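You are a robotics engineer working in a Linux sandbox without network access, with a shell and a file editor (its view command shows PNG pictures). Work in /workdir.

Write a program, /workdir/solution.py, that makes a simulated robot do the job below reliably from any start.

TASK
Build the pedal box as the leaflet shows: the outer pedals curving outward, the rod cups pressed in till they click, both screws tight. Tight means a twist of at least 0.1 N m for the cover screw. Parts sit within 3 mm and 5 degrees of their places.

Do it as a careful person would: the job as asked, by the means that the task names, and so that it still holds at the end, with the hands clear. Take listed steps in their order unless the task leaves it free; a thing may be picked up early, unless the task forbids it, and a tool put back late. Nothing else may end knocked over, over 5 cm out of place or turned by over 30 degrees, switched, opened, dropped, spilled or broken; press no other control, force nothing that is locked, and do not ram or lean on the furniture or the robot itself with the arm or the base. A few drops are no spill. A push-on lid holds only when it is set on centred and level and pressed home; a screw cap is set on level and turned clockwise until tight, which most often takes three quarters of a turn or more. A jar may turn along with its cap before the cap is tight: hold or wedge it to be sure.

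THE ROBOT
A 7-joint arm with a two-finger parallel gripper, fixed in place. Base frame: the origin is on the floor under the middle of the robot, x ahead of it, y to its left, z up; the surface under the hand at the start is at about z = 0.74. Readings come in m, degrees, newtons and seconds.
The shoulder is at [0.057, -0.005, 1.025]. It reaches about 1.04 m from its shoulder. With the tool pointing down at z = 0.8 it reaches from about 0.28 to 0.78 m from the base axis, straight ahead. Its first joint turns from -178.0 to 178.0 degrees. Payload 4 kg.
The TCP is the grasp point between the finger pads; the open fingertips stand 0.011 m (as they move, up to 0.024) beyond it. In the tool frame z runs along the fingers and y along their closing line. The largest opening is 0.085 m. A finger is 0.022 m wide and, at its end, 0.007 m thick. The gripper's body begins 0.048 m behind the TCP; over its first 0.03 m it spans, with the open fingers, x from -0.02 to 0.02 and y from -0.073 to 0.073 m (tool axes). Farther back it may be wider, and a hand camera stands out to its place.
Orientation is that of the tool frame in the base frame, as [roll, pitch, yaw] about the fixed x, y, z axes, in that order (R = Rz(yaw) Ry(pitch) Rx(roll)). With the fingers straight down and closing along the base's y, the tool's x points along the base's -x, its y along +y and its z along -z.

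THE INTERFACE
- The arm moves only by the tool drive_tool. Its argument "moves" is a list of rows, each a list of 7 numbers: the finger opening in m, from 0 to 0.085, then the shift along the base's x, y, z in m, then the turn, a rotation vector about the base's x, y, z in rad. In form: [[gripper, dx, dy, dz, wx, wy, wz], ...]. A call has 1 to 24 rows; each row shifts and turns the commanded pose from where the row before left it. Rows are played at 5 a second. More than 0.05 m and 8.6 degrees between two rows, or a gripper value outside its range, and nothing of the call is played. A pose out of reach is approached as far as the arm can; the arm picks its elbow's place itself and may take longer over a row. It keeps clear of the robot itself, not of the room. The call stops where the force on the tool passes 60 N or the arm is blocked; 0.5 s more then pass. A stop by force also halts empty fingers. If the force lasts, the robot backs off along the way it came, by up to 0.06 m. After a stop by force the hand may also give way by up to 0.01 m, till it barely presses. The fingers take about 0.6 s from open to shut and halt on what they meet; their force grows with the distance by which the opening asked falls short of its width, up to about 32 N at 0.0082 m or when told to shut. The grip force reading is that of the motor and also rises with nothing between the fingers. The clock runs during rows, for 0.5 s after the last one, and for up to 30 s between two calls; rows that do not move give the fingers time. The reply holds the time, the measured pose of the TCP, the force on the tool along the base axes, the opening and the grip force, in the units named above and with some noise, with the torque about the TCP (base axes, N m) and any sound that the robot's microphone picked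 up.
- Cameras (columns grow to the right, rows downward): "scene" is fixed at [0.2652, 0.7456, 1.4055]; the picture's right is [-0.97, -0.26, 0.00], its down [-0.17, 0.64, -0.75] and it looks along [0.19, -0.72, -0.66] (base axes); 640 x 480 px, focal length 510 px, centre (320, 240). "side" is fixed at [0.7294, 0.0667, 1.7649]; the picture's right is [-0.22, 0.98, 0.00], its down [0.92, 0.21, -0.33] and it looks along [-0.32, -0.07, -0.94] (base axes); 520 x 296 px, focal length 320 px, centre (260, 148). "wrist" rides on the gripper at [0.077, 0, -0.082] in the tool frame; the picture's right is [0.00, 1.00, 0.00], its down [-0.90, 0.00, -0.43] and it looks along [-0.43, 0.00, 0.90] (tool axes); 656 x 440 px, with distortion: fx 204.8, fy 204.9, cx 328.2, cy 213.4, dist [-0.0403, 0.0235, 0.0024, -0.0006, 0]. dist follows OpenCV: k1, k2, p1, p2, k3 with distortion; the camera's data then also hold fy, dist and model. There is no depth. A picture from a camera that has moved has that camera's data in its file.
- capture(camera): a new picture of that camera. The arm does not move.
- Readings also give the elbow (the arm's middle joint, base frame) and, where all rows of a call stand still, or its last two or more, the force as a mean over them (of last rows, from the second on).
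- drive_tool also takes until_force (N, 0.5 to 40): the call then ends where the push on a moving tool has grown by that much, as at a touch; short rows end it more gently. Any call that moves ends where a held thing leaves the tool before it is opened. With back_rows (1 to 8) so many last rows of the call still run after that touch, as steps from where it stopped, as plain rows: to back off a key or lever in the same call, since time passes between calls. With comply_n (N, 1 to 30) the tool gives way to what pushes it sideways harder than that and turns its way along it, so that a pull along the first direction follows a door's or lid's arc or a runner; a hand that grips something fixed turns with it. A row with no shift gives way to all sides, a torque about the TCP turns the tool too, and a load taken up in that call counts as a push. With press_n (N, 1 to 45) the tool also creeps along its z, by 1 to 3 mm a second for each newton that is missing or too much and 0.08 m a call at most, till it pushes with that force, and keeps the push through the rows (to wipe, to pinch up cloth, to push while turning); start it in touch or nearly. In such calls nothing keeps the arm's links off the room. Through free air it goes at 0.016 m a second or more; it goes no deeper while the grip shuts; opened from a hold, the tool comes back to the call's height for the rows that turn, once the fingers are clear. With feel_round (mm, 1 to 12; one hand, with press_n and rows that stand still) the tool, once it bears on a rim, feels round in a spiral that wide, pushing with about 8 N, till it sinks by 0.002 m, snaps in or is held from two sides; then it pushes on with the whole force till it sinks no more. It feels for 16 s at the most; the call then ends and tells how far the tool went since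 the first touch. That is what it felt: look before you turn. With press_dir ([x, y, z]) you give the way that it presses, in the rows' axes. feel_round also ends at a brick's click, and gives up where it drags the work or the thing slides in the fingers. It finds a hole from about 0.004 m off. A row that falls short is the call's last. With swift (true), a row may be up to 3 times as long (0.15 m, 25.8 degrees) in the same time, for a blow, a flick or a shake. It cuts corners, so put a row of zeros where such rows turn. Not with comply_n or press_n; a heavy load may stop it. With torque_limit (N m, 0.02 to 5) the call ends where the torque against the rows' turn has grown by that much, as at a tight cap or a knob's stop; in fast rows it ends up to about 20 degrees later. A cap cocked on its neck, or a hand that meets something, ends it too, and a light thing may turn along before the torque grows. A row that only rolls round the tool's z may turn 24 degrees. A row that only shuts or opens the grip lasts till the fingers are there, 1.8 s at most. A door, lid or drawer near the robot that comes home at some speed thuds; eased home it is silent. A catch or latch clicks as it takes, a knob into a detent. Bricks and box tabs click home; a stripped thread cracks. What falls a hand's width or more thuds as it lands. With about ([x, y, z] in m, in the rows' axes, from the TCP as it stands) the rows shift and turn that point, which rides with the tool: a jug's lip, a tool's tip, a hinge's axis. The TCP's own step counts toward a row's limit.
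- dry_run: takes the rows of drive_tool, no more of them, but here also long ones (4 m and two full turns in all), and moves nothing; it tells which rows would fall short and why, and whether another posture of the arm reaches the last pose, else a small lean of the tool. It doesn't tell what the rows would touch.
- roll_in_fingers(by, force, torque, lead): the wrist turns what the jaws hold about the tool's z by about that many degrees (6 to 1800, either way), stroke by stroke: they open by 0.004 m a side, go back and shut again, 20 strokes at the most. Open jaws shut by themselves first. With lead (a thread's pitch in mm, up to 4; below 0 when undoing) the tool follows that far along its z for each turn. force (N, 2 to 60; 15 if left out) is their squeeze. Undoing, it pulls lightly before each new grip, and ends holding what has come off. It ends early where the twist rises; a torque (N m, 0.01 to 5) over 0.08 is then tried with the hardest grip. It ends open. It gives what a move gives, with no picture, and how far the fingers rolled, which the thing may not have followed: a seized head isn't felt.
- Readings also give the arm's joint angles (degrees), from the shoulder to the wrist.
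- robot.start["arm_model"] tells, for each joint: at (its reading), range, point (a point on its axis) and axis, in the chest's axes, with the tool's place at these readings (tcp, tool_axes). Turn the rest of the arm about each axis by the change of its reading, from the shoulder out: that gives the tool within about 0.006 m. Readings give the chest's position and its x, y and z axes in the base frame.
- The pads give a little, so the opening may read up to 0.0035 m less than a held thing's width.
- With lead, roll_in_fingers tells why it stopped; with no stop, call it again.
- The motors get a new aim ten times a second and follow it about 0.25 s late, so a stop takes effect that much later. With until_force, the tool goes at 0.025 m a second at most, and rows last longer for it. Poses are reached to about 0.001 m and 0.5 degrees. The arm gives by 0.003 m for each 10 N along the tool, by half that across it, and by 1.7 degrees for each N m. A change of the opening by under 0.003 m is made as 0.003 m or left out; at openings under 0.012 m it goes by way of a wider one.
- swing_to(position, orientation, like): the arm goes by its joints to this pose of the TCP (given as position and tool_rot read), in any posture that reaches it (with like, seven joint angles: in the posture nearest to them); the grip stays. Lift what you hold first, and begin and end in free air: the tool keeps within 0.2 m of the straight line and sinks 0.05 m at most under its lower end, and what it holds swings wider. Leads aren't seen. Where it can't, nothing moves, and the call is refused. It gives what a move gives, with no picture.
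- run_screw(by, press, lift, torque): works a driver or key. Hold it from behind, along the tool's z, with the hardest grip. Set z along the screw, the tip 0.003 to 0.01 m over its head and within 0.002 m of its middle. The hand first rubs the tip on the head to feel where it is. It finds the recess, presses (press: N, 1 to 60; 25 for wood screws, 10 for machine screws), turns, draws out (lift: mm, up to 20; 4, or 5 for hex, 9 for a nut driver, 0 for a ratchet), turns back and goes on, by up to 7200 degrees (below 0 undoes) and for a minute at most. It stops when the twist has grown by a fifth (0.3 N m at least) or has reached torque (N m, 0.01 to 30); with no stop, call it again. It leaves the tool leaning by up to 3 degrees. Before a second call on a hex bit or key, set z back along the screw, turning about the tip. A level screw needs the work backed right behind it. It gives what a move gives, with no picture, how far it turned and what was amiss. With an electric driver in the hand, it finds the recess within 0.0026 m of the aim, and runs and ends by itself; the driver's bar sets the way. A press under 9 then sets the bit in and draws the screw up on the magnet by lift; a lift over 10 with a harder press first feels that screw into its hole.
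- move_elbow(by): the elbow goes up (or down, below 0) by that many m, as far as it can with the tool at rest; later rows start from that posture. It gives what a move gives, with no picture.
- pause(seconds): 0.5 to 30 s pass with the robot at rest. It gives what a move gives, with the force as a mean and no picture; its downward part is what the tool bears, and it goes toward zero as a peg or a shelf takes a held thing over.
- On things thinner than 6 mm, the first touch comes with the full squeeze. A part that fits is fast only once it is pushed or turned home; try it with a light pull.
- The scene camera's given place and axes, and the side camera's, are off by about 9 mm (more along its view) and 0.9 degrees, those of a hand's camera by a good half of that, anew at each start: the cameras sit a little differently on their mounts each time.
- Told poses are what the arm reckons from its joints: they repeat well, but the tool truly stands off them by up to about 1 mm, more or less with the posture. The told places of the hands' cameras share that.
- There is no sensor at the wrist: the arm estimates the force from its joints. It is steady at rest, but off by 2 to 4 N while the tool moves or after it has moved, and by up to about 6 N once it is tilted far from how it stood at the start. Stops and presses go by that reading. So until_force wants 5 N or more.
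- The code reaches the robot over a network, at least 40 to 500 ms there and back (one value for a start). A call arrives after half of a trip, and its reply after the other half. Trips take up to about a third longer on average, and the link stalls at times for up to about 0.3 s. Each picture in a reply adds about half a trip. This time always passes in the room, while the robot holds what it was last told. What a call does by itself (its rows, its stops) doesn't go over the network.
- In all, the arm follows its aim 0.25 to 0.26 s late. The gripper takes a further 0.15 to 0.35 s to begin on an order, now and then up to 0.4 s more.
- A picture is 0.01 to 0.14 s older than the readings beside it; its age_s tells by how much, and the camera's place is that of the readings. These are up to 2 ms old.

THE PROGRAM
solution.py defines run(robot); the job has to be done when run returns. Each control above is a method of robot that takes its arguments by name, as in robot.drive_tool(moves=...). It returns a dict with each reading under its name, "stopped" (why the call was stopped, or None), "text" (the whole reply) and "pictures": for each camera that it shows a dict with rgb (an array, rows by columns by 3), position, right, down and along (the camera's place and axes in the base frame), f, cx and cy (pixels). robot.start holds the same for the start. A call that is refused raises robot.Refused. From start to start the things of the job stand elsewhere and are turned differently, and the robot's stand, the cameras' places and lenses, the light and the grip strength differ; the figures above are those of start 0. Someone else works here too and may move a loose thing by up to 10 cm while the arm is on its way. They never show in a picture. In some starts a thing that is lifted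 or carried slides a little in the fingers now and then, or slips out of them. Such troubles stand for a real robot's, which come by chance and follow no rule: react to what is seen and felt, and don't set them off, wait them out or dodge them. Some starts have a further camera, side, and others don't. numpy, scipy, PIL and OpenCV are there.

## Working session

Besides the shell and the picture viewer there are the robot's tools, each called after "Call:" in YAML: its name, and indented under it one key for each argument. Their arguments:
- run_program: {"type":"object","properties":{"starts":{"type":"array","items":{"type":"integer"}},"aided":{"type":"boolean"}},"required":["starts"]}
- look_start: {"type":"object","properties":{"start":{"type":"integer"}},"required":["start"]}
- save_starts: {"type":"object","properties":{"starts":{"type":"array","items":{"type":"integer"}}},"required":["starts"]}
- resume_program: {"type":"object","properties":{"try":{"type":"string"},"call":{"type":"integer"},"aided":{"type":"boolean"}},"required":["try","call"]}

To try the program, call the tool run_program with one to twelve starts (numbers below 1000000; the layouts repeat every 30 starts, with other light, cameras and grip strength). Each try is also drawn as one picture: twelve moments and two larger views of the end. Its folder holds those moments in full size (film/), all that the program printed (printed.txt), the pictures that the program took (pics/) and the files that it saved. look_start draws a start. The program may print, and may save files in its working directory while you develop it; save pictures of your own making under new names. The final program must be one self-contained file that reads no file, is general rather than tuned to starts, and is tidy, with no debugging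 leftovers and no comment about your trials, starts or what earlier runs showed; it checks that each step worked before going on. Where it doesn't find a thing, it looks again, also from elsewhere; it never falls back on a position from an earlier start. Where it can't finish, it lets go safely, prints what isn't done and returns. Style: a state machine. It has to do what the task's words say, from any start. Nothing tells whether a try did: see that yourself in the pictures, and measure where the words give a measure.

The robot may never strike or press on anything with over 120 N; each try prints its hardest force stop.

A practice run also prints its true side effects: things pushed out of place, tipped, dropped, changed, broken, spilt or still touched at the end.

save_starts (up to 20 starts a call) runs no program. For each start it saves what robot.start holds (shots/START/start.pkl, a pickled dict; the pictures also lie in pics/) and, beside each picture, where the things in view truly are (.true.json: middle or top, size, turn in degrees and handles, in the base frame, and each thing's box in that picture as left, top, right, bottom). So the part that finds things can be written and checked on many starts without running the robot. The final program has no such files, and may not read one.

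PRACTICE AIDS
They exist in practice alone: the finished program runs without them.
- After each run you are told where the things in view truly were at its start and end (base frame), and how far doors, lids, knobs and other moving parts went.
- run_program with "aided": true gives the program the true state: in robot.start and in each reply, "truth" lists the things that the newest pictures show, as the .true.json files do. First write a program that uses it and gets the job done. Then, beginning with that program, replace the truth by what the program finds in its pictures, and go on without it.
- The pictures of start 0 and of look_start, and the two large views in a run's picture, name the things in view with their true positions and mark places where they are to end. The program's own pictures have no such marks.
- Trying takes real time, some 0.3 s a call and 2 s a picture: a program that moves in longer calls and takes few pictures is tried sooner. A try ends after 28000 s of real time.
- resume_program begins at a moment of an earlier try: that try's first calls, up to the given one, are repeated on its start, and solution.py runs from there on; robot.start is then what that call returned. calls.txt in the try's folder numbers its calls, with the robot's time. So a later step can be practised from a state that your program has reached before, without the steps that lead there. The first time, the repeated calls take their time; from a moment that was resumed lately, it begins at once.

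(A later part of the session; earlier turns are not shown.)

```bash
cd /workdir/dev; cat m9_job.py wrap.py mk.py lib.py ed.py
```

```text
# ---------------------------------------------------------------- the job as a state machine

PATIENCE = 24
FEET_MARGINS = {CUP: 0.028, SCREW: 0.028, **dict.fromkeys((COVER, *PEDALS), 0.006)}


def cheapest(moves):
    return min(filter(None, moves), key=lambda move: move.cost, default=None)


class Job:
    """Each state does one step and gives the next state. Any Trouble leads to `recover`."""

    def __init__(self, robot):
        self.arm, self.world = Arm(robot), World()
        self.hand = Hand(self.arm, self.world)
        self.surveys = 0

    def run(self):
        """Go from state to state, till the job is done or too many of them in a row have brought it no further."""
        state, furthest, effort = self.survey, 0, 0
        while state:
            try:
                state = state()
            except (Trouble, self.arm.robot.Refused) as trouble:
                print(f"{state.__name__}: {trouble}")
                state = self.recover
            done = sum(bool(thing.base) + thing.run_down + thing.tight for thing in self.world.things)
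            furthest, effort = max(furthest, done), 0 if done > furthest else effort + 1
            if state and effort > PATIENCE:
                state = self.give_up

    def steps(self):
        """The states for the steps that are not done, in the leaflet's order, each with what it leaves to do."""
        world, screws = self.world, [screw for screw in self.world.all(SCREW) if screw.base]

        def open_seats(*kinds):
            return sum(COUNTS[kind] for kind in kinds) - len(world.all(*kinds)) + len(world.loose(*kinds))

        steps = [(self.fit_felt, open_seats(FELT), "felts to fit"), (self.fit_pedal, open_seats(*PEDALS), "pedals to fit"),
                 (self.fit_cup, open_seats(CUP), "rod cups to press in"), (self.fit_cover, open_seats(COVER), "cover to put on"),
                 (self.run_down, sum(not screw.run_down for screw in screws), "screws to run down"),
                 (self.fit_screw, open_seats(SCREW), "screws to set in"),
                 (self.tighten, sum(not screw.tight for screw in screws), "screws to tighten"),
                 (self.return_driver, int(self.driver_is_away()), "screwdriver to put back")]
        return [(state, f"{count} {words}") for state, count, words in steps if count]

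    def driver_is_away(self):
        home = self.world.homes.get(DRIVER)
        return home is not None and (bool(self.hand.load) or not any(
            np.linalg.norm(driver.middle - apply(home, DRIVER.shape.middle)) < 0.025 and driver.T[:3, 2] @ home[:3, 2] > 0.96
            for driver in self.world.all(DRIVER)))

    def next_step(self):
        steps = self.steps()
        return steps[0][0] if steps else self.finish

    def survey(self):
        """Find everything; where something is missing, look once more from other places before going on."""
        for _ in range(2):
            self.world.take_stock(self.hand.survey(0.025 * bool(self.surveys) * level(137 * self.surveys)))
            self.surveys += 1
            if not self.world.missing():
                break
        return self.next_step

    def recover(self):
        if self.hand.holds():
            self.hand.put_back()
        self.hand.lift()
        return self.survey

    def give_up(self):
        """Set down what is held, or at least let go of it, and tell what is left to do."""
        for action in (self.hand.put_back, self.hand.let_go):
            with contextlib.suppress(Trouble, self.arm.robot.Refused):
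                if self.hand.holds():
                    action()
        with contextlib.suppress(Trouble, self.arm.robot.Refused):
            self.hand.lift()
        print("Not done: " + ", ".join(words for _, words in self.steps()))

    def finish(self):
        print("The pedal box is built.")

    def fit_felt(self):
        box = self.world.one(BOX)
        seat = next(seat for seat in FELT_SEATS if not self.world.seated(box, seat))
        return self.supply([(felt, box, seat) for felt in self.world.loose(FELT)])

    def fit_pedal(self):
        """First clear the place of the feet and what lies on the pedals."""
        world, box = self.world, self.world.one(BOX)
        pedals = world.loose(*PEDALS)
        in_way = [thing for kind, margin in FEET_MARGINS.items() for thing in world.within(feet_zone(box, margin), kind)]
        riding = [cup for cup in world.loose(CUP) if world.around(cup, 1, *PEDALS)
                  and (cup.middle[2] > TABLE + 0.0115 or 0.3 < abs(cup.T[2, 2]) < 0.9)]
        if move := self.parking([thing for thing in in_way + riding if thing not in pedals]):
            return self.park(move)
        if len(in_way) == 1 and in_way[0] in pedals:
            pedals = in_way
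        elif in_way:
            return self.park(self.parking(in_way) or self.parking(self.neighbours(in_way)))
        return self.supply([(pedal, box, PEDAL_SEATS[PEDALS.index(pedal.kind)]) for pedal in pedals])

    def fit_cup(self):
        pedal = next(pedal for pedal in self.world.all(*PEDALS) if not self.world.seated(pedal, CUP_SEAT))
        return self.supply([(cup, pedal, CUP_SEAT) for cup in self.world.loose(CUP)])

    def fit_cover(self):
        return self.supply([(self.world.one(COVER), self.world.one(BOX), COVER_SEAT)])

    def fit_screw(self):
        cover = self.world.one(COVER)
        seat = next(seat for seat in SCREW_SEATS if not self.world.seated(cover, seat))
        return self.supply([(screw, cover, seat) for screw in self.world.loose(SCREW)])

    def run_down(self):
        self.hand.run_down(next(screw for screw in self.world.all(SCREW) if screw.base and not screw.run_down))
        return self.next_step

    def tighten(self):
        screw, driver = next(screw for screw in self.world.all(SCREW) if not screw.tight), self.world.one(DRIVER)
        if self.hand.load:
            self.hand.tighten(screw)
            return self.next_step
        move = Planner(self.world, self.arm, driver).best(driver.T, seat_goals(DRIVER, screw.T))
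        if not move or move.cost > 20:
            detour = self.parking([driver])
            if not move or detour and detour.cost < move.cost - 6:
                return self.park(detour)
        self.hand.take(move)
        return self.next_step

    def return_driver(self):
        if self.hand.load:
            self.hand.put_back()
            return self.next_step
        driver = self.world.one(DRIVER)
        return self.park(Planner(self.world, self.arm, driver).best(driver.T, lying_goals(self.world.homes[DRIVER])))

    def supply(self, choices):
        """Set one of the things into its seat, or else bring one to a place from which that can be done."""
        things = [thing for thing, _, _ in choices]
        if not things:
            raise Trouble("not seen: " + ", ".join(self.world.missing()))
        move = cheapest(Planner(self.world, self.arm, thing).best(
            thing.T, seat_goals(thing.kind, shifted(base.T @ seat, ENTRIES[thing.kind][2] * Z))) for thing, base, seat in choices)
        if not move or move.taking > 7:
            detour = self.parking(things)
            if detour and (not move or detour.taking < move.taking - 4):
                return self.park(detour)
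        if not move:
            return self.park(self.parking(self.neighbours(things)))
        _, base, seat = choices[things.index(move.thing)]
        self.build_in(move, base, seat)
        return self.next_step

    def neighbours(self, things):
        return list({id(other): other for thing in things for other in self.world.around(thing, 20, *PARTS)}.values())

    def parking(self, things):
        """The cheapest Move of one of the things to a free place."""
        return cheapest(Planner(self.world, self.arm, thing).parking() for thing in things)

    def park(self, move):
        if not move:
            raise Trouble("no way to grip the next part was found")
        if self.hand.take(move):
            self.hand.put_down(self.hand.load.goal)
        return self.next_step

    def build_in(self, move, base, seat):
        planned = base.T
        if self.hand.take(move):
            self.hand.put_in(base, seat, planned)


def run(robot):
    Job(robot).run()


# ================================================================ development wrapper
import pickle, time, sys, traceback, base64, zlib
np.set_printoptions(precision=4, suppress=True, linewidth=200)
KN = {k.name: k for k in COUNTS}
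KD = {'parts block': BLOCK, 'pedal box': BOX, 'pedal box cover': COVER, 'felt buffer': FELT, 'sustain pedal': PEDALS[2], 'soft pedal': PEDALS[0],
      'sostenuto pedal': PEDALS[1], 'cross screwdriver': DRIVER, 'rod cup': CUP, 'cover screw': SCREW}
SEATS = FELT_SEATS + PEDAL_SEATS + [CUP_SEAT, COVER_SEAT] + SCREW_SEATS
TC = {BOX: (0, .02, .032), COVER: (0, 0, .028), PEDALS[0]: (-.0055, -.05, .0075), PEDALS[1]: (0, -.05, .007), PEDALS[2]: (.0055, -.05, .0075),
      FELT: (0, 0, .009), CUP: (0, 0, .0035), SCREW: (0, 0, -.0078), DRIVER: (0, 0, .102), BLOCK: (0, 0, .011)}


class Proxy:
    def __init__(s, robot, n=0):
        s.r, s.start, s.Refused, s.n, s.truth, s.t = robot, robot.start, robot.Refused, n, None, 0
        s.f = open('log.pkl', 'wb'); pickle.dump(('start', {'n': n}, robot.start), s.f)

    def __getattr__(s, name):
        def call(**kw):
            s.n += 1
            try:
                r = getattr(s.r, name)(**kw)
            except s.Refused as e:
                pickle.dump((name, kw, str(e)), s.f); s.f.flush(); say(f'refused {name}: {str(e)[:80]}')
                raise
            pickle.dump((name, kw, r), s.f); s.f.flush()
            if name == 'capture': s.truth = r.get('truth')
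            s.t = r.get('time', s.t)
            for l in r['text'].split('\n'):
                if l.startswith('heard') or 'out of reach' in l: say('   ' + l[:100])
            if r['stopped'] and 'changed by as much' not in r['stopped']: say('   stop: ' + r['stopped'][:110])
            return r
        return call


def say(txt):
    with open('trace.txt', 'a') as f: print(f'[{P.n} {P.t:.0f}s] {txt}', file=f)


def mm(v): return np.round(np.asarray(v) * 1000, 1).tolist()
def yl(T): return f'({round(heading(T[:3,1])-90)%360},{round(math.degrees(math.asin(-T[2,0])))},{round(math.degrees(math.asin(T[2,1])))})'
def err(th):
    ts = [t for t in P.truth or () if KD.get(t['name']) is th.kind]
    if not ts: return ''
    c = apply(th.T, TC[th.kind]); t = min(ts, key=lambda t: np.linalg.norm(c - t['centre']))
    return f"err{np.round((c - t['centre']) * 1000).astype(int).tolist()} tilt{t['tilt']}"


class Pk(pickle.Pickler):
    def persistent_id(s, o):
        if isinstance(o, Kind): return ('k', o.name)
        if isinstance(o, Shape): return ('s', next(k.name for k in COUNTS if k.shape is o))
        if isinstance(o, Proxy): return ('p', 0)
        if isinstance(o, type) and o.__name__ in globals() and globals()[o.__name__] is o and o.__module__ == Job.__module__: return ('c', o.__name__)
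        if isinstance(o, np.ndarray):
            for i, x in enumerate(SEATS):
                if x is o: return ('t', i)
class Up(pickle.Unpickler):
    def persistent_load(s, p):
        return {'k': lambda: KN[p[1]], 's': lambda: KN[p[1]].shape, 'p': lambda: P, 't': lambda: SEATS[p[1]], 'c': lambda: globals()[p[1]]}[p[0]]()


def after(cls, name, f, before=None):
    old = getattr(cls, name)
    def new(s, *a, **k):
        b = before(s, *a, **k) if before else None
        r = old(s, *a, **k); f(s, r, b, *a, **k); return r
    new.__name__ = name; setattr(cls, name, new)


def checkpoint(job, name):
    import io
    b = io.BytesIO(); Pk(b).dump((job, name))
    with open('check.pkl', 'ab') as f: pickle.dump((P.n, name, zlib.compress(b.getvalue())), f)


def instrument():
    global fit
    N = lambda *a, **k: None
    old_fit, last = fit, [None]
    def fit(*a, **k):
        r = old_fit(*a, **k); last[0] = r[1] and round(r[1], 2); return r
    for n in ('survey', 'recover', 'next_step', 'give_up'): after(Job, n, N, lambda s, n=n: (checkpoint(s, n), n != 'next_step' and say('== ' + n)))
    after(World, 'take_stock', lambda s, r, b, *a: say(f'stock missing {s.missing()} cpu {time.process_time():.0f}'))
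    after(World, 'confirm', lambda s, r, b, th, v: say(f'  confirm {r} moved{mm(th.middle - b)} up{th.T[2,2]:.2f} {err(th)}'), lambda s, th, v: th.middle)
    after(Hand, 'find_box', lambda s, r, b, *a: say(f'  box {last[0]} moved{mm(s.world.one(BOX).middle - b)[:2]} {err(s.world.one(BOX))}'), lambda s, *a: s.world.one(BOX).middle)
    after(Hand, 'take', lambda s, r, b, m: say(f'  took {yl(s.load.grasp)} w{s.arm.opening*1000:.1f} c{s.load.taking:.0f}' if r else '  replan'),
          lambda s, m: say(f'TAKE {m.thing.kind.name} at {m.thing.middle.round(3).tolist()} {yl(m.grasp)} c{m.taking:.0f}/{m.cost-m.taking:.0f}'))
    after(Hand, 'study_load', lambda s, r, b, *a: say(f'  load {last[0]} d{mm(apply(s.load.hold, s.load.thing.shape.middle) - apply(b, s.load.thing.shape.middle))} '
          f'r{np.degrees(turn_between(b, s.load.hold)).round(1).tolist()} {err(s.load.thing)}'), lambda s, *a: s.load.hold)
    after(Hand, 'lower', lambda s, r, b, *a: say(f'  lower {r*1000:.1f} {yl(s.arm.T)} F{s.arm.reply["ft_force"]}'))
    after(Hand, 'put_down', N, lambda s, g: say(f' down at {g[:3,3].round(3).tolist()}'))
    after(Hand, 'sits', lambda s, r, b, th, *a: say(f'  sits {r} {last[0]} d{mm(th.own[:3,3] - b[:3,3])} {err(th)}'), lambda s, th, *a: th.own)
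    after(Arm, 'roll', lambda s, r, b, *a: say(f'  roll {s.reply.get("fingers rolled")} z{s.T[2,3]:.4f} F{s.reply["ft_force"]}'))
    after(Arm, 'twist', lambda s, r, b, *a: say(f'  twist {r[1]} {r[0]:.0f} dz{(s.T[2,3]-b[2,3])*1000:.1f} M{s.reply["torque"][2]} F{s.reply["ft_force"]}'), lambda s, *a: s.T)
    yaws = lambda: [t['yaw'] for t in P.truth or () if t['name'] == 'cover screw']
    after(Hand, 'tighten', lambda s, r, b, th: (s.look(), say(f'  TIGHT {b} -> {yaws()}')), lambda s, th: yaws())
    old_recover, count = Job.recover, [0]
    def recover(s):
        count[0] += 1
        return s.give_up if count[0] >= MAX_TROUBLES else old_recover(s)
    Job.recover = recover
    old_init = Trouble.__init__
    Trouble.__init__ = lambda s, m: (old_init(s, m), say('TROUBLE ' + m)) and None


Arm.snaps = 0
Arm.dropped = False
RESUME = None
MAX_TROUBLES = 3


def run(robot):
    global P
    P = Proxy(robot, RESUME[0] if RESUME else 0); instrument()
    try:
        if not RESUME: return Job(P).run()
        import io
        job, name = Up(io.BytesIO(zlib.decompress(base64.b64decode(RESUME[1])))).load()
        job.world.__dict__.setdefault('homes', {})
        job.survey, first = (lambda: (job.__dict__.pop('survey'), getattr(job, name))[1]), None
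        job.run()
    except Exception:
        traceback.print_exc(file=sys.stdout); say(traceback.format_exc())
    finally:
        say(f'END cpu {time.process_time():.0f}')
"""mk.py [final | resume RUN CALL] [t=N]"""
import sys,glob,pickle,base64,os,re
D=os.path.dirname(os.path.abspath(__file__)); a=sys.argv[1:]
src=''.join(open(f).read() for f in sorted(glob.glob(D+'/m[0-9]*_*.py')))
if 'final' in a:
    src=re.sub(r'.*if DEBUG is not None.*\n','',src).replace('DEBUG = None\n\n\n','')
else:
    w=open(D+'/wrap.py').read()
    for x in a:
        if x.startswith('t='): w=w.replace('MAX_TROUBLES = 3','MAX_TROUBLES = '+x[2:])
    if 'resume' in a:
        d=glob.glob(f'{D}/../runs/{a[1]}')[-1]; cs=[]
        with open(d+'/check.pkl','rb') as f:
            while True:
                try: cs.append(pickle.load(f))
                except EOFError: break
        n,name,b=[c for c in cs if c[0]<=int(a[2])][-1]; print(os.path.basename(d),'call',n,name)
        w=w.replace('RESUME = None',f'RESUME = ({n}, {base64.b64encode(b)!r})')
    src+=w
compile(src,'s','exec'); open(D+'/../solution.py','w').write(src)
import os
os.environ['OMP_NUM_THREADS']=os.environ['OPENBLAS_NUM_THREADS']='1'
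import sys,pickle,glob,time
D=os.path.dirname(os.path.abspath(__file__))
for f in sorted(glob.glob(D+'/m[0-9]*_*.py')): exec(compile(open(f).read(),f,'exec'))
exec(open(D+'/ex.py').read()); cv2.setNumThreads(0)
np.set_printoptions(precision=4,suppress=True,linewidth=160)
def load(f): return pickle.load(open(f,'rb'))
def readlog(d):
    out=[]
    with open(glob.glob(f'{D}/../runs/{d}')[-1]+'/log.pkl','rb') as f:
        while True:
            try: out.append(pickle.load(f))
            except Exception: return out
def survey(st,cal=True):
    cam=Camera(); f=f'{D}/../runs/020_start{st}/survey.pkl'
    if os.path.exists(f): s,rs=load(f)
    else:
        L=readlog(f'02[12]_start{st}'); s=L[0][2]; rs=[dict(r,arm=L[i-1][2]) for i,(n,k,r) in enumerate(L) if n=='capture']
    V=[View(cam,r['pictures']['wrist'],Tof(r['arm']),r['arm']['gripper_width']) for r in rs]
    f=f'{D}/../tmp/cal{st}.pkl'
    if cal and os.path.exists(f): cam.correction,cam.hue=load(f)
    truth={}
    for r in rs:
        for t in r['truth']: truth[(t['name'],tuple(t['centre']))]=t
    return s,cam,V,list(truth.values())
KN={k.name:k for k in COUNTS}
def world_of(st):
    th,cl,be=load(f'{D}/../tmp/world{st}.pkl'); w=World(); w.things=[Thing(KN[n],T) for n,T in th]; w.clutter,w.beyond=cl,be; return w
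def pmap(f,xs):
    import multiprocessing as mp
    with mp.get_context('fork').Pool(2) as p:
        for r in p.imap(f,xs): print(r,flush=True)
def hmap(w,txt=''):
    H=np.maximum(w.clutter,relief(w.scene(),CELL)); im=cv2.applyColorMap((np.sqrt(H/.28)*255).astype(np.uint8),cv2.COLORMAP_TURBO); im[w.beyond&(H==0)]=90
    im=im.copy(); cv2.putText(im,str(txt),(5,25),0,.8,(255,255,255),2); return im
def tpose(t):
    T=flat_pose(*t['centre'][:2],t['yaw']); n=t['name']
    if n=='pedal box': return T@pose((0,-.02,0))
    if n.endswith('pedal'): return T@pose(({'sustain':-.0055,'soft':.0055,'sostenuto':0}[n.split()[0]],.05,0))
    if 'driver' in n: return lying(apply(T,[.101,0,.0066]),t['yaw'],3.2)
    return T
KD={'parts block':BLOCK,'pedal box':BOX,'pedal box cover':COVER,'felt buffer':FELT,'sustain pedal':PEDALS[2],'soft pedal':PEDALS[0],'sostenuto pedal':PEDALS[1],'cross screwdriver':DRIVER,'rod cup':CUP,'cover screw':SCREW}
SH={k:v.shape for k,v in KD.items() if v not in (CUP,SCREW)}
def draw(v,scene,k=3,crop=True,pad=12):
    im=cv2.resize(v.rgb[:,:,::-1],None,fx=k,fy=k,interpolation=cv2.INTER_CUBIC); P=[]
    for i,(sh,T) in enumerate(scene):
        e=Edges(v,sh,T,scene[:i]+scene[i+1:])
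        if not len(e.points): continue
        e.search(T,2); px=v.project(apply(T,e.points)); m=e.misses(apply(T,e.points))
        if i==0: P=px
        for p,f,d in zip(px,e.found,m): cv2.circle(im,tuple(((p+.5)*k-.5).round().astype(int).tolist()),1 if k>3 else 0,(0,255,0) if f and abs(d)<1 else (255,0,255),-1)
    if crop and len(P):
        a=np.maximum(0,(P.min(0)-pad)*k).astype(int); b=((P.max(0)+pad)*k).astype(int); im=im[a[1]:b[1],a[0]:b[0]]
    return im
def sheet(ims,w=1500,name='a'):
    rows=[[]]
    for im in ims:
        if rows[-1] and sum(i.shape[1]+2 for i in rows[-1])+im.shape[1]>w: rows.append([])
        rows[-1].append(im[:,:w])
    out=[]
    for r in rows:
        h=max(i.shape[0] for i in r); r=np.hstack([cv2.copyMakeBorder(i,0,h-i.shape[0]+2,0,2,0) for i in r]); out.append(cv2.copyMakeBorder(r,0,0,0,max(0,w+4-r.shape[1]),0)[:,:w+4])
    cv2.imwrite(f'{D}/../tmp/{name}.png',np.vstack(out))
def diff(T,T0): return np.round((T[:3,3]-T0[:3,3])*1000,1),np.round(np.degrees(turn_between(T0,T)),1)
def cam21():
    x,Mt=load(f'{D}/../runs/004_start21/he.pkl'); cam=Camera(); cam.correction=twist_pose(x); cam.mount=Mt; cam.hue=np.array([.865,1,1.105]); return cam
def vload(f,cam):
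    r=load(f'{D}/../runs/{f}.pkl'); return View(cam,r['pictures']['wrist'],r['arm']['gripper_width'])

def compare(w,truth):
    out=[]
    for n,k in KD.items():
        ts=[t for t in truth if t['name']==n]
        for th in w.all(k):
            if k.round and k is not DRIVER: d=min((th.middle-t['centre'] for t in ts),key=np.linalg.norm)
            else: d=th.T[:3,3]-tpose(ts[0])[:3,3]
            if k is FELT and abs(th.T[2,2])<.9: out.append('felt lying')
            if np.linalg.norm(d[:2])>(.005 if k in (BLOCK,DRIVER) else .003): out.append(f'{k.name} {np.round(d*1000).astype(int).tolist()}')
    return out,w.missing()

import io,zlib
def runlog(d):
    "dict call number -> (name, kw, reply)"
    L=readlog(d); n=L[0][1].get('n',0); return {n+i:x for i,x in enumerate(L)}
def job_at(d,call):
    ns=dict(globals()); exec(open(D+'/wrap.py').read(),ns); ns['P']=None; cs=[]
    with open(glob.glob(f'{D}/../runs/{d}')[-1]+'/check.pkl','rb') as f:
        while True:
            try: cs.append(pickle.load(f))
            except EOFError: break
    n,name,b=[c for c in cs if c[0]<=call][-1]
    return ns['Up'](io.BytesIO(zlib.decompress(b))).load()[0]
def views_of(L,cam,a,b):
    out=[]
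    for n in range(a,b+1):
        if n in L and L[n][0]=='capture' and L[n][1]['camera']=='wrist':
            v=View(cam,L[n][2]['pictures']['wrist'],Tof(L[n-1][2]),L[n-1][2]['gripper_width']); v.truth=L[n][2].get('truth'); v.n=n; out.append(v)
    return out
def crop(v,p,r=30,k=6):
    c=v.project(np.array(p,float)); M=np.array([[k,0,k*(r-c[0])],[0,k,k*(r-c[1])]]); return cv2.warpAffine(v.rgb[:,:,::-1],M,(2*r*k,2*r*k),flags=cv2.INTER_CUBIC)
def over(v,sh,T,r=30,k=6,others=()):
    p=apply(T,sh.middle); im=crop(v,p,r,k); c=v.project(p); im=(255*(im/255.)**.6).astype(np.uint8)
    e=Edges(v,sh,T,list(others))
    if len(e.points):
        e.search(T,2); m=e.misses(apply(T,e.points))
        for q,f,d in zip(v.project(apply(T,e.points)),e.found,m): cv2.circle(im,tuple(((q-c+r)*k).round().astype(int).tolist()),1,(0,255,0) if f and abs(d)<1 else (255,0,255),-1)
    cv2.putText(im,str(getattr(v,'n','')),(3,14),0,.5,(0,255,255)); return im
def calls(L,a,b):
    for n in range(a,b+1):
        if n in L:
            nm,kw,r=L[n]
            if isinstance(r,str) or nm=='capture': print(n,nm); continue
            o={k:v for k,v in kw.items() if k not in('moves','like','orientation','position','about','press_dir')}
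            print(n,nm[:5],o,r['position'],r['tool_rot'],'F',r['ft_force'],'M',r['torque'][2],'w',r['gripper_width'],(r['stopped'] or '')[:45])
class F:
    def __init__(s,f): s.f=f; s.s=open(f).read()
    def r(s,a,b):
        assert s.s.count(a)==1,(s.f,s.s.count(a),a); s.s=s.s.replace(a,b); return s
    def cut(s,a,b,new):
        i=s.s.index(a); j=s.s.index(b,i) if b else len(s.s); s.s=s.s[:i]+new+s.s[j:]; return s
    def w(s): open(s.f,'w').write(s.s)
```

```bash
cd /workdir/dev; for f in t5.py t6.py t7.py t8.py held.py; do echo "## $f"; cat $f; done; ls ../tmp | head -80; ls ../runs | tail -20
```

```text
## t5.py
from lib import *
for d in sys.argv[1:]:
    L=runlog(d); print(d)
    tw=[n for n,(nm,kw,r) in L.items() if 'torque_limit' in kw]
    for n in tw:
        calls(L,n-3,n+2)
        for m in (max(k for k in L if k<n and L[k][0]=='capture'), min([k for k in L if k>n and L[k][0]=='capture'] or [0])):
            if m: print('    ',m,[(t['centre'],t['yaw']) for t in L[m][2]['truth'] if t['name']=='cover screw'])
        print('    J',L[n-1][2]['joint angles'],L[n][2]['joint angles'], L[n][2]['torque'], L[n][2]['time']-L[n-1][2]['time'])
## t6.py
from lib import *
j=job_at('027_start9',400); w=j.world
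class R: start=load('../shots/0/start.pkl')
arm=Arm(R)
f=[f for f in w.loose(FELT) if abs(f.T[2,2])<.9][0]
for _ in range(2):
    t0=time.time(); m=Planner(w,arm,f).parking(); print(f.T[2,2],f.middle,m and (m.taking,m.cost,m.goal[2,2]),time.time()-t0); f.T=m.goal
## t7.py
from held import *
import lib
L=runlog('028_start5'); j=job_at('028_start5',957); w=j.world
for t in w.things: t.perch=0
bad=[s for s in w.all(SCREW) if not s.run_down][0]; w.things.remove(bad)
V=views_of(L,j.arm.camera,957,1016); lib.DEBUG=[]; t0=time.time(); w.find_perched(V,SCREW); print(len(V),time.time()-t0,lib.DEBUG)
for d in ('028_start5','028_start6','028_start2','027_start4','027_start3'):
    L=runlog(d); tr=open(f'../runs/{d}/trace.txt').read().split('\n'); on=False
    for l in tr:
        if 'TAKE' in l: on='screw at' in l
        if on and ' sits ' in l:
            n=int(l[1:].split()[0]); j=job_at(d,n); w=j.world
            for t in w.things: t.perch=0
            V=views_of(L,j.arm.camera,n-5,n); c=w.one(COVER); p=np.mean([v.tool[:3,3] for v in V],axis=0)
            seat=min((c.T@s for s in SCREW_SEATS),key=lambda T:np.linalg.norm(T[:3,3]-p)); wo=[s for s in w.all(SCREW) if not s.base or np.linalg.norm(s.middle-seat[:3,3])<.03]
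            t0=time.time(); sc,th=w.explain(Rummage(V,w.scene(*wo),'steel'),SCREW,seat[:2,3],without=wo,perch=seat[2,3]-TABLE)
            print(d,l[:70],len(V),round(sc,2),round(time.time()-t0,1))
## t8.py
from held import *
L=runlog('028_start5'); j=job_at('028_start5',957); w=j.world; c=[.5638,-.0165,.815]
V=views_of(L,j.arm.camera,938,952)+nearest(views_of(L,j.arm.camera,957,1016),pose(c),6)
top=[];bot=[]
for v in V:
    r=40 if v.n<946 else 18; k=144/2/r
    top.append(cv2.resize(crop(v,c,r,4),(144,144))); import copy; u=copy.copy(v); u.rgb=np.repeat(v.hues['steel'][...,None],3,2); bot.append(cv2.resize(crop(u,c,r,4),(144,144)))
sheet(top+bot,146*len(V))
## held.py
from lib import *
TC = {BOX: (0, .02, .032), COVER: (0, 0, .028), PEDALS[0]: (-.0055, -.05, .0075), PEDALS[1]: (0, -.05, .007), PEDALS[2]: (.0055, -.05, .0075),
      FELT: (0, 0, .009), CUP: (0, 0, .0035), SCREW: (0, 0, -.0078), DRIVER: (0, 0, .102), BLOCK: (0, 0, .011)}
def data(kind):
    for f in sorted(glob.glob('../tmp/held_*.pkl')):
        for s in load(f):
            if s['kind']!=kind.name: continue
            cam=Camera(); cam.correction,cam.hue=s['cam']; s['view']=View(cam,s['pic'],s['tool'],s['opening']); s['others']=[(KN[n].shape,T) for n,T in s['scene']]
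            yield s
def error(s,kind,T):
    c=apply(T,TC[kind]); ts=[t for t in s['truth'] if KD.get(t['name']) is kind]
    if not ts: return None
    t=min(ts,key=lambda t:np.linalg.norm(c-t['centre']))
    if np.linalg.norm(c-t['centre'])>.015: return None
    side=unit(s['tool'][:3,1]*(1,1,0)); e=np.array([np.cross(side,Z),side,Z])@(c-t['centre'])*1000
    return np.r_[e,math.degrees(math.acos(np.clip(T[2,2],-1,1))),t['tilt']]
def f(e): return '-' if e is None else ' '.join(f'{v:4.1f}' for v in e[:3])+f' {e[3]:3.0f}/{e[4]:<3.0f}'
if __name__=='__main__':
  for s in data(SCREW):
    v=s['view']; side=unit(v.tool[:3,1]*(1,1,0)); axes=np.array([np.cross(side,Z),side,Z]).T
    if s['first']: hold=s['before']
    T0=v.tool@hold; res=[]
    for a in (0,):
        res.append(fit([v],SCREW.shape,T0,(.0007,.0002,.0005,.01,.2,.01),s['others'],axes,reaches=(5,3,2),pivot=(0,0,.0013)))
    T,sup=res[0]
    if s['first'] and (sup or 0)>.3: hold=inv(v.tool)@T
    if abs(s['after'][2,2])>.5: print(s['run'][-7:],s['n'],'F' if s['first'] else ' ','init',f(error(s,SCREW,T0)),'| old',f(error(s,SCREW,v.tool@s['after'])),'| new',f(error(s,SCREW,T)),sup and round(sup,2))
a.png
b.png
cal0.pkl
cal1.pkl
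cal10.pkl
cal11.pkl
cal12.pkl
cal13.pkl
cal14.pkl
cal15.pkl
cal16.pkl
cal17.pkl
cal18.pkl
cal19.pkl
cal2.pkl
cal20.pkl
cal21.pkl
cal22.pkl
cal23.pkl
cal24.pkl
cal25.pkl
cal26.pkl
cal27.pkl
cal28.pkl
cal29.pkl
cal3.pkl
cal4.pkl
cal5.pkl
cal6.pkl
cal7.pkl
cal8.pkl
cal9.pkl
g0.png
g1.png
g2.png
g3.png
held_027_start13.pkl
held_027_start3.pkl
held_027_start4.pkl
held_028_start2.pkl
held_028_start5.pkl
held_028_start6.pkl
m0.png
m0_two.py
m1.png
maps.py
sim.txt
sim0.png
sim1.png
sim10.png
sim11.png
sim12.png
sim13.png
sim14.png
sim15.png
sim16.png
sim17.png
sim18.png
sim19.png
sim2.png
sim20.png
sim21.png
sim22.png
sim23.png
sim24.png
sim25.png
sim26.png
sim27.png
sim28.png
sim29.png
sim3.png
sim4.png
sim5.png
sim6.png
sim7.png
sim8.png
sim9.png
sum.py
w0.png
w1.png
022_start19
022_start20
022_start21
022_start22
022_start24
022_start25
022_start26
022_start27
022_start29
023_start1
024_start1
025_start1
026_start1
027_start13
027_start3
027_start4
027_start9
028_start2
028_start5
028_start6
```

```bash
cd /workdir/runs; for d in 028_start2 028_start6; do echo "## $d"; awk '/TAKE screwdriver/{p=1} p' $d/trace.txt | cut -c1-130 | head -60; done
```

```text
## 028_start2
[840 1824s] TAKE screwdriver at [0.741, 0.323, 0.752] (263,-52,0) c1/4
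[854 1852s]   confirm True moved[1.2, -2.0, 0.0] up0.06 err[2, -3, -3] tilt0
[863 1869s]   load 0.5 d[0.0, 0.0, 0.0] r[0.0, 0.0, 0.0] err[2, -3, -2] tilt1
[863 1869s]   took (263,-52,0) w33.2 c0
[874 1891s]   load 0.55 d[0.2, -0.1, 1.7] r[-0.4, -1.2, 0.3] err[-1, 3, 0] tilt87
[874 1891s]   box 0.77 moved[0.1, 1.3] err[1, 1, 0] tilt0
[880 1902s]   lower 1.6 (120,34,-1) F[2.2, 0.9, 0.5]
[885 1910s]   lower 0.6 (120,34,0) F[1.9, 0.5, -0.7]
[887 1918s]   twist False 72 dz-2.0 M-0.19 F[2.7, 1.5, 8.5]
[889 1923s]    stop: stopped in row 6: the torque grew by the amount asked; the commanded pose is now the measured one
[889 1923s]   twist True 14 dz0.2 M-0.24 F[2.8, 2.4, -0.7]
[892 1928s]    stop: stopped in row 4: the torque grew by the amount asked; the commanded pose is now the measured one
[892 1928s]   twist True 5 dz0.0 M-0.07 F[2.8, 0.9, -1.2]
[897 1934s]   TIGHT [-86.0, 57.0] -> [-86.0, 46.0]
[909 1960s]   load 0.62 d[0.0, 0.0, 0.0] r[0.0, 0.0, 0.0] err[6, -1, -3] tilt84
[909 1960s]   box 0.65 moved[-1.8, -0.9] err[0, 0, 0] tilt0
[914 1970s]   lower -0.9 (350,34,-1) F[1.8, 0.2, -2.2]
[919 1977s]   lower -2.7 (350,33,-1) F[3.4, -0.2, 1.1]
[921 1982s]    stop: stopped in row 5: the torque grew by the amount asked; the commanded pose is now the measured one
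[921 1982s]   twist True 11 dz-0.2 M-0.16 F[2.8, -0.5, -2.5]
[924 1992s]   twist False 72 dz-0.4 M-0.43 F[-1.7, 0.9, 10.1]
[926 1996s]   twist False 15 dz0.0 M-0.39 F[-0.9, 1.1, 11.2]
[933 2010s]   lower -2.5 (350,33,-1) F[2.2, 0.5, 0.1]
[935 2020s]   twist False 72 dz-0.6 M-0.42 F[0.5, 0.4, 12.6]
[937 2025s]   twist False 21 dz-0.2 M-0.26 F[-1.6, 0.8, 10.7]
[944 2038s]   lower -1.5 (350,34,-1) F[2.9, -0.4, 1.5]
[946 2046s]    stop: stopped in row 14: the torque grew by the amount asked; the commanded pose is now the measured one
[946 2046s]   twist True 36 dz-1.8 M-0.27 F[1.5, 1.7, -1.7]
[949 2054s]   twist False 54 dz-1.5 M-0.26 F[-1.4, 0.7, 10.7]
[956 2067s]   lower -2.7 (350,33,0) F[1.0, -0.4, -2.3]
[958 2075s]   twist False 72 dz-0.7 M-0.39 F[-1.6, -0.8, 11.0]
[960 2080s]   twist False 21 dz0.0 M-0.33 F[-2.6, 1.4, 12.7]
[968 2095s]   lower 1.3 (350,34,-1) F[2.5, 1.1, -0.9]
[973 2102s]   lower -2.9 (350,33,-1) F[2.2, 0.8, -1.6]
[975 2110s]   twist False 72 dz-0.1 M-0.46 F[-0.1, -0.2, 11.9]
[977 2115s]   twist False 21 dz-0.1 M-0.43 F[1.2, 1.3, 10.0]
[984 2128s]   lower -1.0 (350,34,-1) F[2.8, 1.1, 1.6]
[986 2133s]    stop: stopped in row 8: the torque grew by the amount asked; the commanded pose is now the measured one
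[986 2133s]   twist True 17 dz-1.1 M-0.33 F[2.7, 1.6, -1.6]
[989 2139s]    stop: stopped in row 4: the torque grew by the amount asked; the commanded pose is now the measured one
[989 2139s]   twist True 6 dz-0.1 M0.02 F[0.9, -0.2, -2.7]
[994 2145s]   TIGHT [-86.0, 46.0] -> [-109.0, 46.0]
[995 2147s]  down at [0.755, 0.422, 0.747]
[1002 2160s]   load 0.47 d[-1.2, -0.1, -0.8] r[0.1, 1.0, -0.1] err[2, -2, -5] tilt5
[1006 2168s]   lower -1.0 (263,-52,0) F[0.9, 2.0, -1.3]
[1008 2172s] END cpu 143
## 028_start6
[1244 2400s] TAKE screwdriver at [0.75, 0.416, 0.752] (291,0,18) c10/4
[1255 2420s]   confirm True moved[0.0, -0.0, 0.0] up0.06 err[1, 0, -3] tilt0
[1264 2436s]   load 0.7 d[-0.2, -0.5, 0.6] r[0.1, -1.3, -1.1] err[1, 0, -4] tilt0
[1264 2436s]   took (291,0,18) w33.1 c9
[1264 2436s]  down at [0.584, 0.384, 0.747]
[1270 2450s]   load 0.63 d[-0.2, -0.2, 0.1] r[0.0, 1.3, -0.0] err[0, 1, -4] tilt17
[1274 2458s]   lower -0.7 (159,0,0) F[0.9, 2.6, 3.4]
[1276 2461s] TAKE screwdriver at [0.488, 0.419, 0.752] (160,-56,0) c0/2
[1288 2480s]   confirm True moved[-0.2, -0.5, 0.0] up0.06 err[0, 1, -3] tilt22
[1297 2496s]   load 0.68 d[0.1, 0.1, 0.8] r[-0.2, -1.0, 0.1] err[0, 1, -3] tilt22
[1297 2496s]   took (160,-56,0) w33.6 c0
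[1307 2512s]   load 0.36 d[-0.4, 0.0, 0.5] r[-0.1, -0.5, 0.1] err[-1, 3, 0] tilt86
[1307 2512s]   box 0.59 moved[-0.5, 0.9] err[-1, 1, 0] tilt0
[1313 2522s]   lower 1.5 (140,29,0) F[0.8, 1.9, 1.6]
[1318 2529s]   lower -0.6 (140,30,0) F[0.8, 0.9, 2.2]
[1320 2539s]   twist False 72 dz-1.1 M0.11 F[1.5, 0.3, 12.1]
[1322 2546s]    stop: stopped in row 13: the torque grew by the amount asked; the commanded pose is now the measured one
[1322 2546s]   twist True 38 dz-0.3 M-0.01 F[0.9, 2.2, 2.0]
[1325 2551s]    stop: stopped in row 4: the torque grew by the amount asked; the commanded pose is now the measured one
[1325 2551s]   twist True 6 dz-0.2 M0.05 F[2.6, 2.9, 1.2]
[1330 2556s]   TIGHT [-106.0, 110.0] -> [-106.0, 30.0]
[1344 2586s]   load 0.17 d[0.0, 0.0, 0.0] r[0.0, 0.0, 0.0] err[0, 0, -3] tilt88
[1344 2586s]   box 0.71 moved[0.5, -0.8] err[-1, 0, 0] tilt0
[1352 2600s]   lower -2.2 (10,29,0) F[1.9, 2.9, 1.7]
[1357 2606s]   lower -2.7 (10,30,0) F[3.6, 3.4, 3.4]
[1359 2614s]   twist False 72 dz0.1 M-0.16 F[2.5, 4.0, 11.6]
[1361 2620s]   twist False 30 dz0.0 M-0.22 F[5.6, 4.2, 10.8]
[1369 2635s]   lower 1.2 (10,29,-1) F[3.1, 2.4, 1.4]
[1374 2641s]   lower -2.6 (10,30,0) F[1.7, 2.2, 1.8]
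[1376 2648s]   twist False 72 dz-0.1 M-0.15 F[1.6, 4.4, 11.7]
[1378 2654s]   twist False 30 dz-0.1 M-0.07 F[3.3, 2.6, 10.1]
[1385 2666s]   lower -2.9 (10,30,-1) F[2.4, 2.6, 1.5]
[1387 2674s]   twist False 72 dz0.1 M-0.1 F[1.6, 2.7, 10.5]
[1389 2679s]   twist False 30 dz0.0 M0.07 F[2.1, 3.0, 12.0]
[1396 2691s]   lower -2.1 (10,30,0) F[2.7, 4.4, 2.0]
[1398 2699s]   twist False 72 dz-0.2 M0.01 F[3.1, 4.0, 11.9]
[1400 2704s]   twist False 30 dz-0.3 M0.01 F[5.3, 3.5, 10.5]
[1408 2719s]   lower 0.4 (10,29,0) F[1.3, 2.5, 1.2]
[1410 2726s]    stop: stopped in row 15: the torque grew by the amount asked; the commanded pose is now the measured one
[1410 2726s]   twist True 43 dz-2.4 M-0.01 F[1.8, 2.5, 1.5]
[1413 2731s]    stop: stopped in row 4: the torque grew by the amount asked; the commanded pose is now the measured one
[1413 2731s]   twist True 5 dz-0.1 M-0.1 F[1.8, 1.7, 2.8]
[1418 2736s]   TIGHT [-106.0, 30.0] -> [-121.0, 30.0]
[1419 2738s]  down at [0.584, 0.384, 0.747]
[1428 2758s]   load 0.72 d[-1.9, -0.1, -0.8] r[0.0, 2.2, -0.0] err[0, 0, -4] tilt11
[1432 2766s]   lower -0.1 (161,-55,0) F[1.6, 2.6, 3.7]
[1434 2769s] TAKE screwdriver at [0.488, 0.418, 0.752] (160,0,0) c0/1
[1446 2786s]   confirm True moved[-0.3, 3.9, 0.0] up0.06 err[0, 0, -3] tilt0
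[1455 2801s]   load 0.61 d[1.0, -0.0, 0.1] r[-0.0, -1.4, 0.3] err[0, 0, -3] tilt2
[1455 2801s]   took (161,0,0) w33.1 c0
[1455 2801s]  down at [0.715, 0.512, 0.747]
[1461 2814s]   load 0.63 d[0.1, 0.2, -0.2] r[-0.0, 0.4, 0.2] err[1, 0, -3] tilt15
[1466 2824s]   lower 2.6 (292,-1,18) F[0.6, 1.5, 1.6]
[1468 2827s] END cpu 210
```

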